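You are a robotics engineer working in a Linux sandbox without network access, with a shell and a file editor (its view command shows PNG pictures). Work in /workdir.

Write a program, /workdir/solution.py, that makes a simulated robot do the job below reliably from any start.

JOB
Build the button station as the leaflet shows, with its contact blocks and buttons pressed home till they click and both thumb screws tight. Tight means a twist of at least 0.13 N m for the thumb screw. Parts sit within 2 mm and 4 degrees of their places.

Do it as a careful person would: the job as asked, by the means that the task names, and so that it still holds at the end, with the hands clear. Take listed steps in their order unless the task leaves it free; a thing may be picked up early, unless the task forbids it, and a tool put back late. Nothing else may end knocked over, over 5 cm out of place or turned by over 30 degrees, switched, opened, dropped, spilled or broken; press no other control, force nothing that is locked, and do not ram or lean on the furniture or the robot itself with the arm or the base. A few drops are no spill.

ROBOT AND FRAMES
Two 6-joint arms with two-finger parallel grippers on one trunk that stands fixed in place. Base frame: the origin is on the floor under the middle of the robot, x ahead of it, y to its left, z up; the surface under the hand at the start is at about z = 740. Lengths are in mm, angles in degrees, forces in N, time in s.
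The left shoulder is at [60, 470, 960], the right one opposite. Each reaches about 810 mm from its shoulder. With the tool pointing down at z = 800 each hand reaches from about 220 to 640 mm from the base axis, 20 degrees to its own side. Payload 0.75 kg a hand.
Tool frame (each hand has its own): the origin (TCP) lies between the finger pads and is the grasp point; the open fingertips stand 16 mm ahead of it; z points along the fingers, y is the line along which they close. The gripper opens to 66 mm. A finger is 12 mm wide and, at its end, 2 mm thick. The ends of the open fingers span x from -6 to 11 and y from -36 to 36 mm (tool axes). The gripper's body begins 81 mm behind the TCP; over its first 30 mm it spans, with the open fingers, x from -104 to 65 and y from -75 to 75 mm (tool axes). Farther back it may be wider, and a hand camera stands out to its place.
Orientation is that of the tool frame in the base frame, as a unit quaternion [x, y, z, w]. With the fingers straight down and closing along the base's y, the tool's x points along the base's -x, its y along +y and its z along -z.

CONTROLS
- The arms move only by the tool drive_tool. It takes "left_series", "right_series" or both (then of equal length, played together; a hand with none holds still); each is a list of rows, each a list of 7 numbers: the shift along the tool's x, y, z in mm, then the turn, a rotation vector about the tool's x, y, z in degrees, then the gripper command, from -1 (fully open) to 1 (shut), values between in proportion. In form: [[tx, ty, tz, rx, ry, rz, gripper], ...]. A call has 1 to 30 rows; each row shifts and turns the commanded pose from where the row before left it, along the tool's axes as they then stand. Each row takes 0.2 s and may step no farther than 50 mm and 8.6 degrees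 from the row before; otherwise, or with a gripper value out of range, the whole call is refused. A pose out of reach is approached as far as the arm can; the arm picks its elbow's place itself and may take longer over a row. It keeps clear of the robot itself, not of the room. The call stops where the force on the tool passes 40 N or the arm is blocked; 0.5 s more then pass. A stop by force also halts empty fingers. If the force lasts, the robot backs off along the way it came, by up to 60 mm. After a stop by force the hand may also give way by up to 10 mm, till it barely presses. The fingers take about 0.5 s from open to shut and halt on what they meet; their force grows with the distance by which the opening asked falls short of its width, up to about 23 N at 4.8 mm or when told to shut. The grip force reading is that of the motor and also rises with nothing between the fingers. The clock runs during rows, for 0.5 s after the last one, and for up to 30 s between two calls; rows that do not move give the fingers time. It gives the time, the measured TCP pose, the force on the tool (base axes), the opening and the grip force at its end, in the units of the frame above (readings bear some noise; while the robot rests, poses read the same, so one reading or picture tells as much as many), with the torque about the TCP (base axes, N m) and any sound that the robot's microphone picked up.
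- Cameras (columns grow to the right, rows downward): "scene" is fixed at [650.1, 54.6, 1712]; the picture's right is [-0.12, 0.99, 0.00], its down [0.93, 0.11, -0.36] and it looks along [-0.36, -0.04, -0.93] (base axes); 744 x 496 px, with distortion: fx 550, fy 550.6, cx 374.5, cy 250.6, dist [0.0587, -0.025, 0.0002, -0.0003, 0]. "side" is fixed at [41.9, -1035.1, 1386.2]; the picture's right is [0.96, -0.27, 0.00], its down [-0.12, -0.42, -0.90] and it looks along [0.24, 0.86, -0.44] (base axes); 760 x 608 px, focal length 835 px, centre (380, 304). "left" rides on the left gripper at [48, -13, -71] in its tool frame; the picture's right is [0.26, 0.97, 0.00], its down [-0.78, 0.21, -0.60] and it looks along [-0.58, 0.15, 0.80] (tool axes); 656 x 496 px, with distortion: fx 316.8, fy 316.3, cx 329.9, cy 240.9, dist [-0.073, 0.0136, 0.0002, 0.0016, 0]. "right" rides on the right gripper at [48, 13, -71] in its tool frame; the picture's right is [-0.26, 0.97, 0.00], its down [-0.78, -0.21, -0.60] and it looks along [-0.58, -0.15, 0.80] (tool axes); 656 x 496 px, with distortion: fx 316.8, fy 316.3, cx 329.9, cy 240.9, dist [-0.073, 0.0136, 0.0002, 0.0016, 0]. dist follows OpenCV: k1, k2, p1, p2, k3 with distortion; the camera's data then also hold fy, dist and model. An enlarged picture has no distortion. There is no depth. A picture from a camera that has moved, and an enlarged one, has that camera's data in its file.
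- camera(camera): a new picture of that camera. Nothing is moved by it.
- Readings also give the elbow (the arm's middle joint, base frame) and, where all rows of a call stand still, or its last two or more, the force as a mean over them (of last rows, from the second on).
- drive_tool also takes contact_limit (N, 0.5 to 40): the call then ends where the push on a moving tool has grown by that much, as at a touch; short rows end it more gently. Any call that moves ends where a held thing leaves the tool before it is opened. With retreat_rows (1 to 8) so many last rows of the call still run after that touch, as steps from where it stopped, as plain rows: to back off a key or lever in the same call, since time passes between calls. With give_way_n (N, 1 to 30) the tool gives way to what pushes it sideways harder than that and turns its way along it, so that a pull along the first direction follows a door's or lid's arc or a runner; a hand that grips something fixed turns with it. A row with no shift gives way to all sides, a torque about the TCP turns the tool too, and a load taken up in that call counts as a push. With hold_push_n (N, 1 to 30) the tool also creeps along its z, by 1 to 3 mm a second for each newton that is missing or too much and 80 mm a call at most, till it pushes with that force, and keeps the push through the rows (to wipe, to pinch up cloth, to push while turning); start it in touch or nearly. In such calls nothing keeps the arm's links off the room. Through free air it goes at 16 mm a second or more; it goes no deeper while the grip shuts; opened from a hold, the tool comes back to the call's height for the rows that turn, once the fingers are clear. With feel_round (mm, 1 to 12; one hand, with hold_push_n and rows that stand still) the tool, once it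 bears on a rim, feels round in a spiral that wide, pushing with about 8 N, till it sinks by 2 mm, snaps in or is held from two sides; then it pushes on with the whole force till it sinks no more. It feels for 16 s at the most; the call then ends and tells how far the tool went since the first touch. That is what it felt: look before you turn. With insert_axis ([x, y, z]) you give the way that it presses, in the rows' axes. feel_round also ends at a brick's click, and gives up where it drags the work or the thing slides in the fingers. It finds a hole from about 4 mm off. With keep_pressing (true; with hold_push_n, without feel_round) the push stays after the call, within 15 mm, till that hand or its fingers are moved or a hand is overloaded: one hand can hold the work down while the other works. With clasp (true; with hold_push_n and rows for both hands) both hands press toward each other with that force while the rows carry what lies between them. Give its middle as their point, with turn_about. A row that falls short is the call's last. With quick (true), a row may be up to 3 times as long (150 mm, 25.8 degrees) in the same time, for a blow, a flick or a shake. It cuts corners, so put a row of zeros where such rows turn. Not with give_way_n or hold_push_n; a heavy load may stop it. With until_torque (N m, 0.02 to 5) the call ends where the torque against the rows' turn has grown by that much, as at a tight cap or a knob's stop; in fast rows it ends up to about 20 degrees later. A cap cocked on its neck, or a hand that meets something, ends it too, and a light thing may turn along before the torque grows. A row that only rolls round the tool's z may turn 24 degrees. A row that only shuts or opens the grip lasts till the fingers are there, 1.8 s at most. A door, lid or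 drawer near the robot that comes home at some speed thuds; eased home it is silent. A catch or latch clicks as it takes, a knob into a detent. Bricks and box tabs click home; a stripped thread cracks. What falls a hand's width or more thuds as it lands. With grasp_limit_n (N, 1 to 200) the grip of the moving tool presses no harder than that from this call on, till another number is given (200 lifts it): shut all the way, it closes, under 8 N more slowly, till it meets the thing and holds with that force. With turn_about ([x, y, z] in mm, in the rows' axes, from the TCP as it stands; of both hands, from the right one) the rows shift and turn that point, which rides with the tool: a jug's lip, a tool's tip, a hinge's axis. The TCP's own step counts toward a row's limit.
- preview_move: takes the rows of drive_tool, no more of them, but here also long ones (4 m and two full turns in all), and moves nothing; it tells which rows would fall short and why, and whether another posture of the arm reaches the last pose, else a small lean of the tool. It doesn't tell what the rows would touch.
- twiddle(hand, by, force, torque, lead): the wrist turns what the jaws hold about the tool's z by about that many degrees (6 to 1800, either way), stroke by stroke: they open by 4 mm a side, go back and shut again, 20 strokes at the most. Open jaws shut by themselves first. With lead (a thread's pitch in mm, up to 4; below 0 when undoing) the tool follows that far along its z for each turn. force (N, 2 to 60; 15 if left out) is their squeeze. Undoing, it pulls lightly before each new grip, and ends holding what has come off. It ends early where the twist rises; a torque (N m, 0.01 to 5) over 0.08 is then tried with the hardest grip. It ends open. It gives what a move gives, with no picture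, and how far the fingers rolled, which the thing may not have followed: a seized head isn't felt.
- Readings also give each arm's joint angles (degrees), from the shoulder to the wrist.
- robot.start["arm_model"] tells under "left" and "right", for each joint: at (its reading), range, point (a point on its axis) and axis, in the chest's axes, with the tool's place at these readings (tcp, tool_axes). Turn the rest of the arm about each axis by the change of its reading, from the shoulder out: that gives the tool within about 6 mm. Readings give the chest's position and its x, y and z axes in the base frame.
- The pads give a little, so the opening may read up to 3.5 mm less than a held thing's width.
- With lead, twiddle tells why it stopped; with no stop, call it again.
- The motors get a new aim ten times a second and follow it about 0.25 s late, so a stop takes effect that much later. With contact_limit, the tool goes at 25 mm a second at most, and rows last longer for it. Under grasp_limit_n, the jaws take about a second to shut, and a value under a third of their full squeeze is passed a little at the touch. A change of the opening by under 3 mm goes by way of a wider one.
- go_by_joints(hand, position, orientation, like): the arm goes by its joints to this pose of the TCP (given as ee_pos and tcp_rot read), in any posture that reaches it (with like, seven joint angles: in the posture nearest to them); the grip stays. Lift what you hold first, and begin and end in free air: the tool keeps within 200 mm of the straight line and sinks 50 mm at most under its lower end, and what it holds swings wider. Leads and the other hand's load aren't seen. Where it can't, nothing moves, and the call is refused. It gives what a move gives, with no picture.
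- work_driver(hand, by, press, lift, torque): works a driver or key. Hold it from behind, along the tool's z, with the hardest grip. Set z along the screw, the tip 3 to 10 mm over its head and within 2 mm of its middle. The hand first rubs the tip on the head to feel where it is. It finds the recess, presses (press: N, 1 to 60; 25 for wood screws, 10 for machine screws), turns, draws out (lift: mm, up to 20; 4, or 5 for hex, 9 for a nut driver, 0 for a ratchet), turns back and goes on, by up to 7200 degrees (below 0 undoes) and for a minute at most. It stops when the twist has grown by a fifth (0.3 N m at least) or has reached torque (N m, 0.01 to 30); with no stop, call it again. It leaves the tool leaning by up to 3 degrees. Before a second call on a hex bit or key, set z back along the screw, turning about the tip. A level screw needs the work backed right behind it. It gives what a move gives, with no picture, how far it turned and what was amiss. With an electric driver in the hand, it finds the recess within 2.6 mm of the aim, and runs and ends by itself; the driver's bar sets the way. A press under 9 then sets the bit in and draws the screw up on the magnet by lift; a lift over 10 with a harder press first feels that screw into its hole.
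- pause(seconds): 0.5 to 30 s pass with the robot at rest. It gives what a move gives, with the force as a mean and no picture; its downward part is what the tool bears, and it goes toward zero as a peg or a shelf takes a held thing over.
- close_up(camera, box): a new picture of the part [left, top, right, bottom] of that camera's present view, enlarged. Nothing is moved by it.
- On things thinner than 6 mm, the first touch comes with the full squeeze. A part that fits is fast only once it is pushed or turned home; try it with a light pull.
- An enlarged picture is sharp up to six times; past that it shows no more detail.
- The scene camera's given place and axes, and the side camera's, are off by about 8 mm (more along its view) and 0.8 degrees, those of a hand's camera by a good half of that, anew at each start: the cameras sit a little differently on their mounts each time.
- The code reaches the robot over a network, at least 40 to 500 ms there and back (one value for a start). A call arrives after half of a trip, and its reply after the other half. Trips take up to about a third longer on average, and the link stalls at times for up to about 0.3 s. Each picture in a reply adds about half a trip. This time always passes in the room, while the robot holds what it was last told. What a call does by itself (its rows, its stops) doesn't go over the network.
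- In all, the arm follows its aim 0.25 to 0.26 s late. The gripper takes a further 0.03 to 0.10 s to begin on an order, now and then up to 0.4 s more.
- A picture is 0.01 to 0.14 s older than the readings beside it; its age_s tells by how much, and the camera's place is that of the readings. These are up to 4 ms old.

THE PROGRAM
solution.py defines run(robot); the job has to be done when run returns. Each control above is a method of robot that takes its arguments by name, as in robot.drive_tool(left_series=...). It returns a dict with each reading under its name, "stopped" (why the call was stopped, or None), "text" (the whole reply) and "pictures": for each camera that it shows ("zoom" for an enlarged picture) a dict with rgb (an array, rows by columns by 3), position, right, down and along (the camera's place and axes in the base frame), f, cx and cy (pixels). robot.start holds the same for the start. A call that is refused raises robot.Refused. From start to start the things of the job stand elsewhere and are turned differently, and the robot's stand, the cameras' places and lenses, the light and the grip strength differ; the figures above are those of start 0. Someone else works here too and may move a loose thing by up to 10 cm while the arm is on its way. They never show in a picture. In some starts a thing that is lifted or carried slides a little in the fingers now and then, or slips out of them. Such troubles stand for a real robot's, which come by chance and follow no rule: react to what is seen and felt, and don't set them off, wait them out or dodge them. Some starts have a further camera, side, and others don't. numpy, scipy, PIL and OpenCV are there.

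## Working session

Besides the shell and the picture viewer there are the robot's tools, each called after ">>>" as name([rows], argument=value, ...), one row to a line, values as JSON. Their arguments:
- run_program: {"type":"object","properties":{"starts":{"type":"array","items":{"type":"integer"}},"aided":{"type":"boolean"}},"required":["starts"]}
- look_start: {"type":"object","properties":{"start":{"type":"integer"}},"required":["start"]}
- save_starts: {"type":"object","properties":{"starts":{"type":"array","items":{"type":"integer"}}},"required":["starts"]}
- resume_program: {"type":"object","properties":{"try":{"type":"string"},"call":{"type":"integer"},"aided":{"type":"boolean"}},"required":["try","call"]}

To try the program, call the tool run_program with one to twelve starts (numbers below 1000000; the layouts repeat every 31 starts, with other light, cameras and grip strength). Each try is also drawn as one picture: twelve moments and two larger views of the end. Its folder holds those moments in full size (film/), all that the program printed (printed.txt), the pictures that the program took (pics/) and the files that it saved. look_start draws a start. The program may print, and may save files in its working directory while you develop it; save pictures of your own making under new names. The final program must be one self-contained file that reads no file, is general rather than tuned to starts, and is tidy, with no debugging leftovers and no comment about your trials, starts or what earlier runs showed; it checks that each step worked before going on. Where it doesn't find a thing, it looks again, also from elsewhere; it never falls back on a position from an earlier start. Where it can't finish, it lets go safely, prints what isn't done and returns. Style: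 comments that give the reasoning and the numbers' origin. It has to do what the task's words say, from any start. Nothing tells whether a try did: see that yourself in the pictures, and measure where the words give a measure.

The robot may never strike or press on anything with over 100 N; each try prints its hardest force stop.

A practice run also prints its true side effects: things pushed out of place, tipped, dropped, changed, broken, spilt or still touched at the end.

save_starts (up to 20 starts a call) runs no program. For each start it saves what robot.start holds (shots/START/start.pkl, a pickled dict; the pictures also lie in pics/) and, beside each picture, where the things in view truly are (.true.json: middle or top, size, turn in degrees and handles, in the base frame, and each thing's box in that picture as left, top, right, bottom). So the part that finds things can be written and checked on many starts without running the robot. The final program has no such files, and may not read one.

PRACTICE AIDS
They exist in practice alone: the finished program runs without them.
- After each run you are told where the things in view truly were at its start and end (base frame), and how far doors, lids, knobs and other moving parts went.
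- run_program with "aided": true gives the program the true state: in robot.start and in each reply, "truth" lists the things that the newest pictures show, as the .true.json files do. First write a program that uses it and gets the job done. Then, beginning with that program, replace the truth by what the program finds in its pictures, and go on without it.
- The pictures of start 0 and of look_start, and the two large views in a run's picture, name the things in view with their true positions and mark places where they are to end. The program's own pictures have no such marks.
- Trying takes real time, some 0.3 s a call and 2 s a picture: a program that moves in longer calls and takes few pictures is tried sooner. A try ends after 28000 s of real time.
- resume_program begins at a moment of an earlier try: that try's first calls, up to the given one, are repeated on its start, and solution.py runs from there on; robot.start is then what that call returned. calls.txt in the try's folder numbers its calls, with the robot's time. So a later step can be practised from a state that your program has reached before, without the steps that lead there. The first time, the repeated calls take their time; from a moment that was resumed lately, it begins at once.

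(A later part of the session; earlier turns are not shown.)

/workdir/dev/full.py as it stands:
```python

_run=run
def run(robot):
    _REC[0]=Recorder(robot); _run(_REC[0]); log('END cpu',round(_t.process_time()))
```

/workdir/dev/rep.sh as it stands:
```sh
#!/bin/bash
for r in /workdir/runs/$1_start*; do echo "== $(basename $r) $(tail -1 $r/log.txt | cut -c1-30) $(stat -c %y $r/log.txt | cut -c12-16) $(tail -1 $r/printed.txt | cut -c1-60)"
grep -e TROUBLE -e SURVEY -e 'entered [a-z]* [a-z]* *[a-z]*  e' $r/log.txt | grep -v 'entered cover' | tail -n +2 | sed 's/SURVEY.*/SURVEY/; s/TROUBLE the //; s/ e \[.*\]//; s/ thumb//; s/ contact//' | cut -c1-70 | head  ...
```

```bash
cd /workdir; bash dev/rep.sh 034 16; grep -n "log_\|self.last\|last_fit\|\.total\|\.detail\|\.fit\b\|frame(" src/*.py; awk 'length>110{print FILENAME":"FNR": "length}' src/*.py; python -m pyflakes --version; cat dev/full.py
```

```text
== 034_start221 [614] END cpu 183 08:41 The button station is built.
[78] white block has slid in the jaws ;[87] entered white block  z 4.2;
== 034_start223 [643] END cpu 231 08:43 The button station is built.
[523] white button has slid in the jaws ;
== 034_start224 [584] END cpu 171 08:40 The button station is built.
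[480] entered blue button  z 0.7;
== 034_start231 [669] END cpu 168 08:39 The button station is built.
[508] entered green button  z 1.7;[589] white button has slid in the jaws ;
== 034_start232 [623] END cpu 175 08:40 The button station is built.

== 034_start233 [586] END cpu 154 08:39 The button station is built.
[571] entered green button  z 1.2;
== 034_start234 [602] END cpu 215 08:41 The button station is built.
[586] entered blue button  z 1.0;
== 034_start235 [591] END cpu 185 08:42 The button station is built.

== 034_start236 [601] END cpu 158 08:39 The button station is built.
[148] first screw has slid in the jaws ;
== 034_start237 [669] END cpu 257 08:47 The button station is built.
[110] jaws did not close on the blue block as they should ;[643] entered green button  z 13.0;[644] green button has missed its place ;
== 034_start239 [586] END cpu 185 08:40 The button station is built.

== 034_start241 [680] END cpu 285 08:46 The button station is built.
[124] white block has left the jaws ;[137] SURVEY;[207] red block has slid in the jaws ;[595] white button has slid in the jaws ;
src/a_geom.py:81:def frame(y, z, p):
src/d_vision.py:248:            self.detail = edges, uv + J @ step, offset - A @ step, weight
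src/e_world.py:145:        self.last_fit = fit
src/f_find.py:100:        found.support, found.fit = fit.support, fit
src/g_plan.py:313:        move.total = total.min()
src/i_job.py:144:            self.log_found(part, found)
src/i_job.py:171:            self.log_take(untwist(inv(move.take) @ arm.tool))
src/i_job.py:174:        self.log_take(untwist(inv(move.take) @ tool))
src/i_job.py:203:        self.last = fit
src/i_job.py:229:        self.last = found.fit
src/i_job.py:230:        self.log_measure(part, seat, found)
src/i_job.py:253:            self.log_aim(apply(wanted, point) - apply(tool, point), np.r_[miss, change])
src/i_job.py:329:        self.log_enter(arm, seat)
src/i_job.py:405:        self.log_stand(reached)
src/i_job.py:409:            self.log_stand(reached)
src/i_job.py:445:            self.log_twist(highest)
src/i_job.py:464:            self.log_twist(felt, turned)
src/i_job.py:532:        self.log_move(part, move)
src/i_job.py:588:                    self.log_trouble(trouble)
src/e_world.py:144: 111
src/f_find.py:263: 111
src/f_find.py:265: 116
src/g_plan.py:48: 112
src/g_plan.py:72: 111
src/g_plan.py:144: 113
src/g_plan.py:251: 113
src/h_arm.py:217: 111
src/i_job.py:502: 117
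src/i_job.py:538: 111
src/i_job.py:560: 114
src/i_job.py:593: 111

_run=run
def run(robot):
    _REC[0]=Recorder(robot); _run(_REC[0]); log('END cpu',round(_t.process_time()))
python3.13: No module named pyflakes
```

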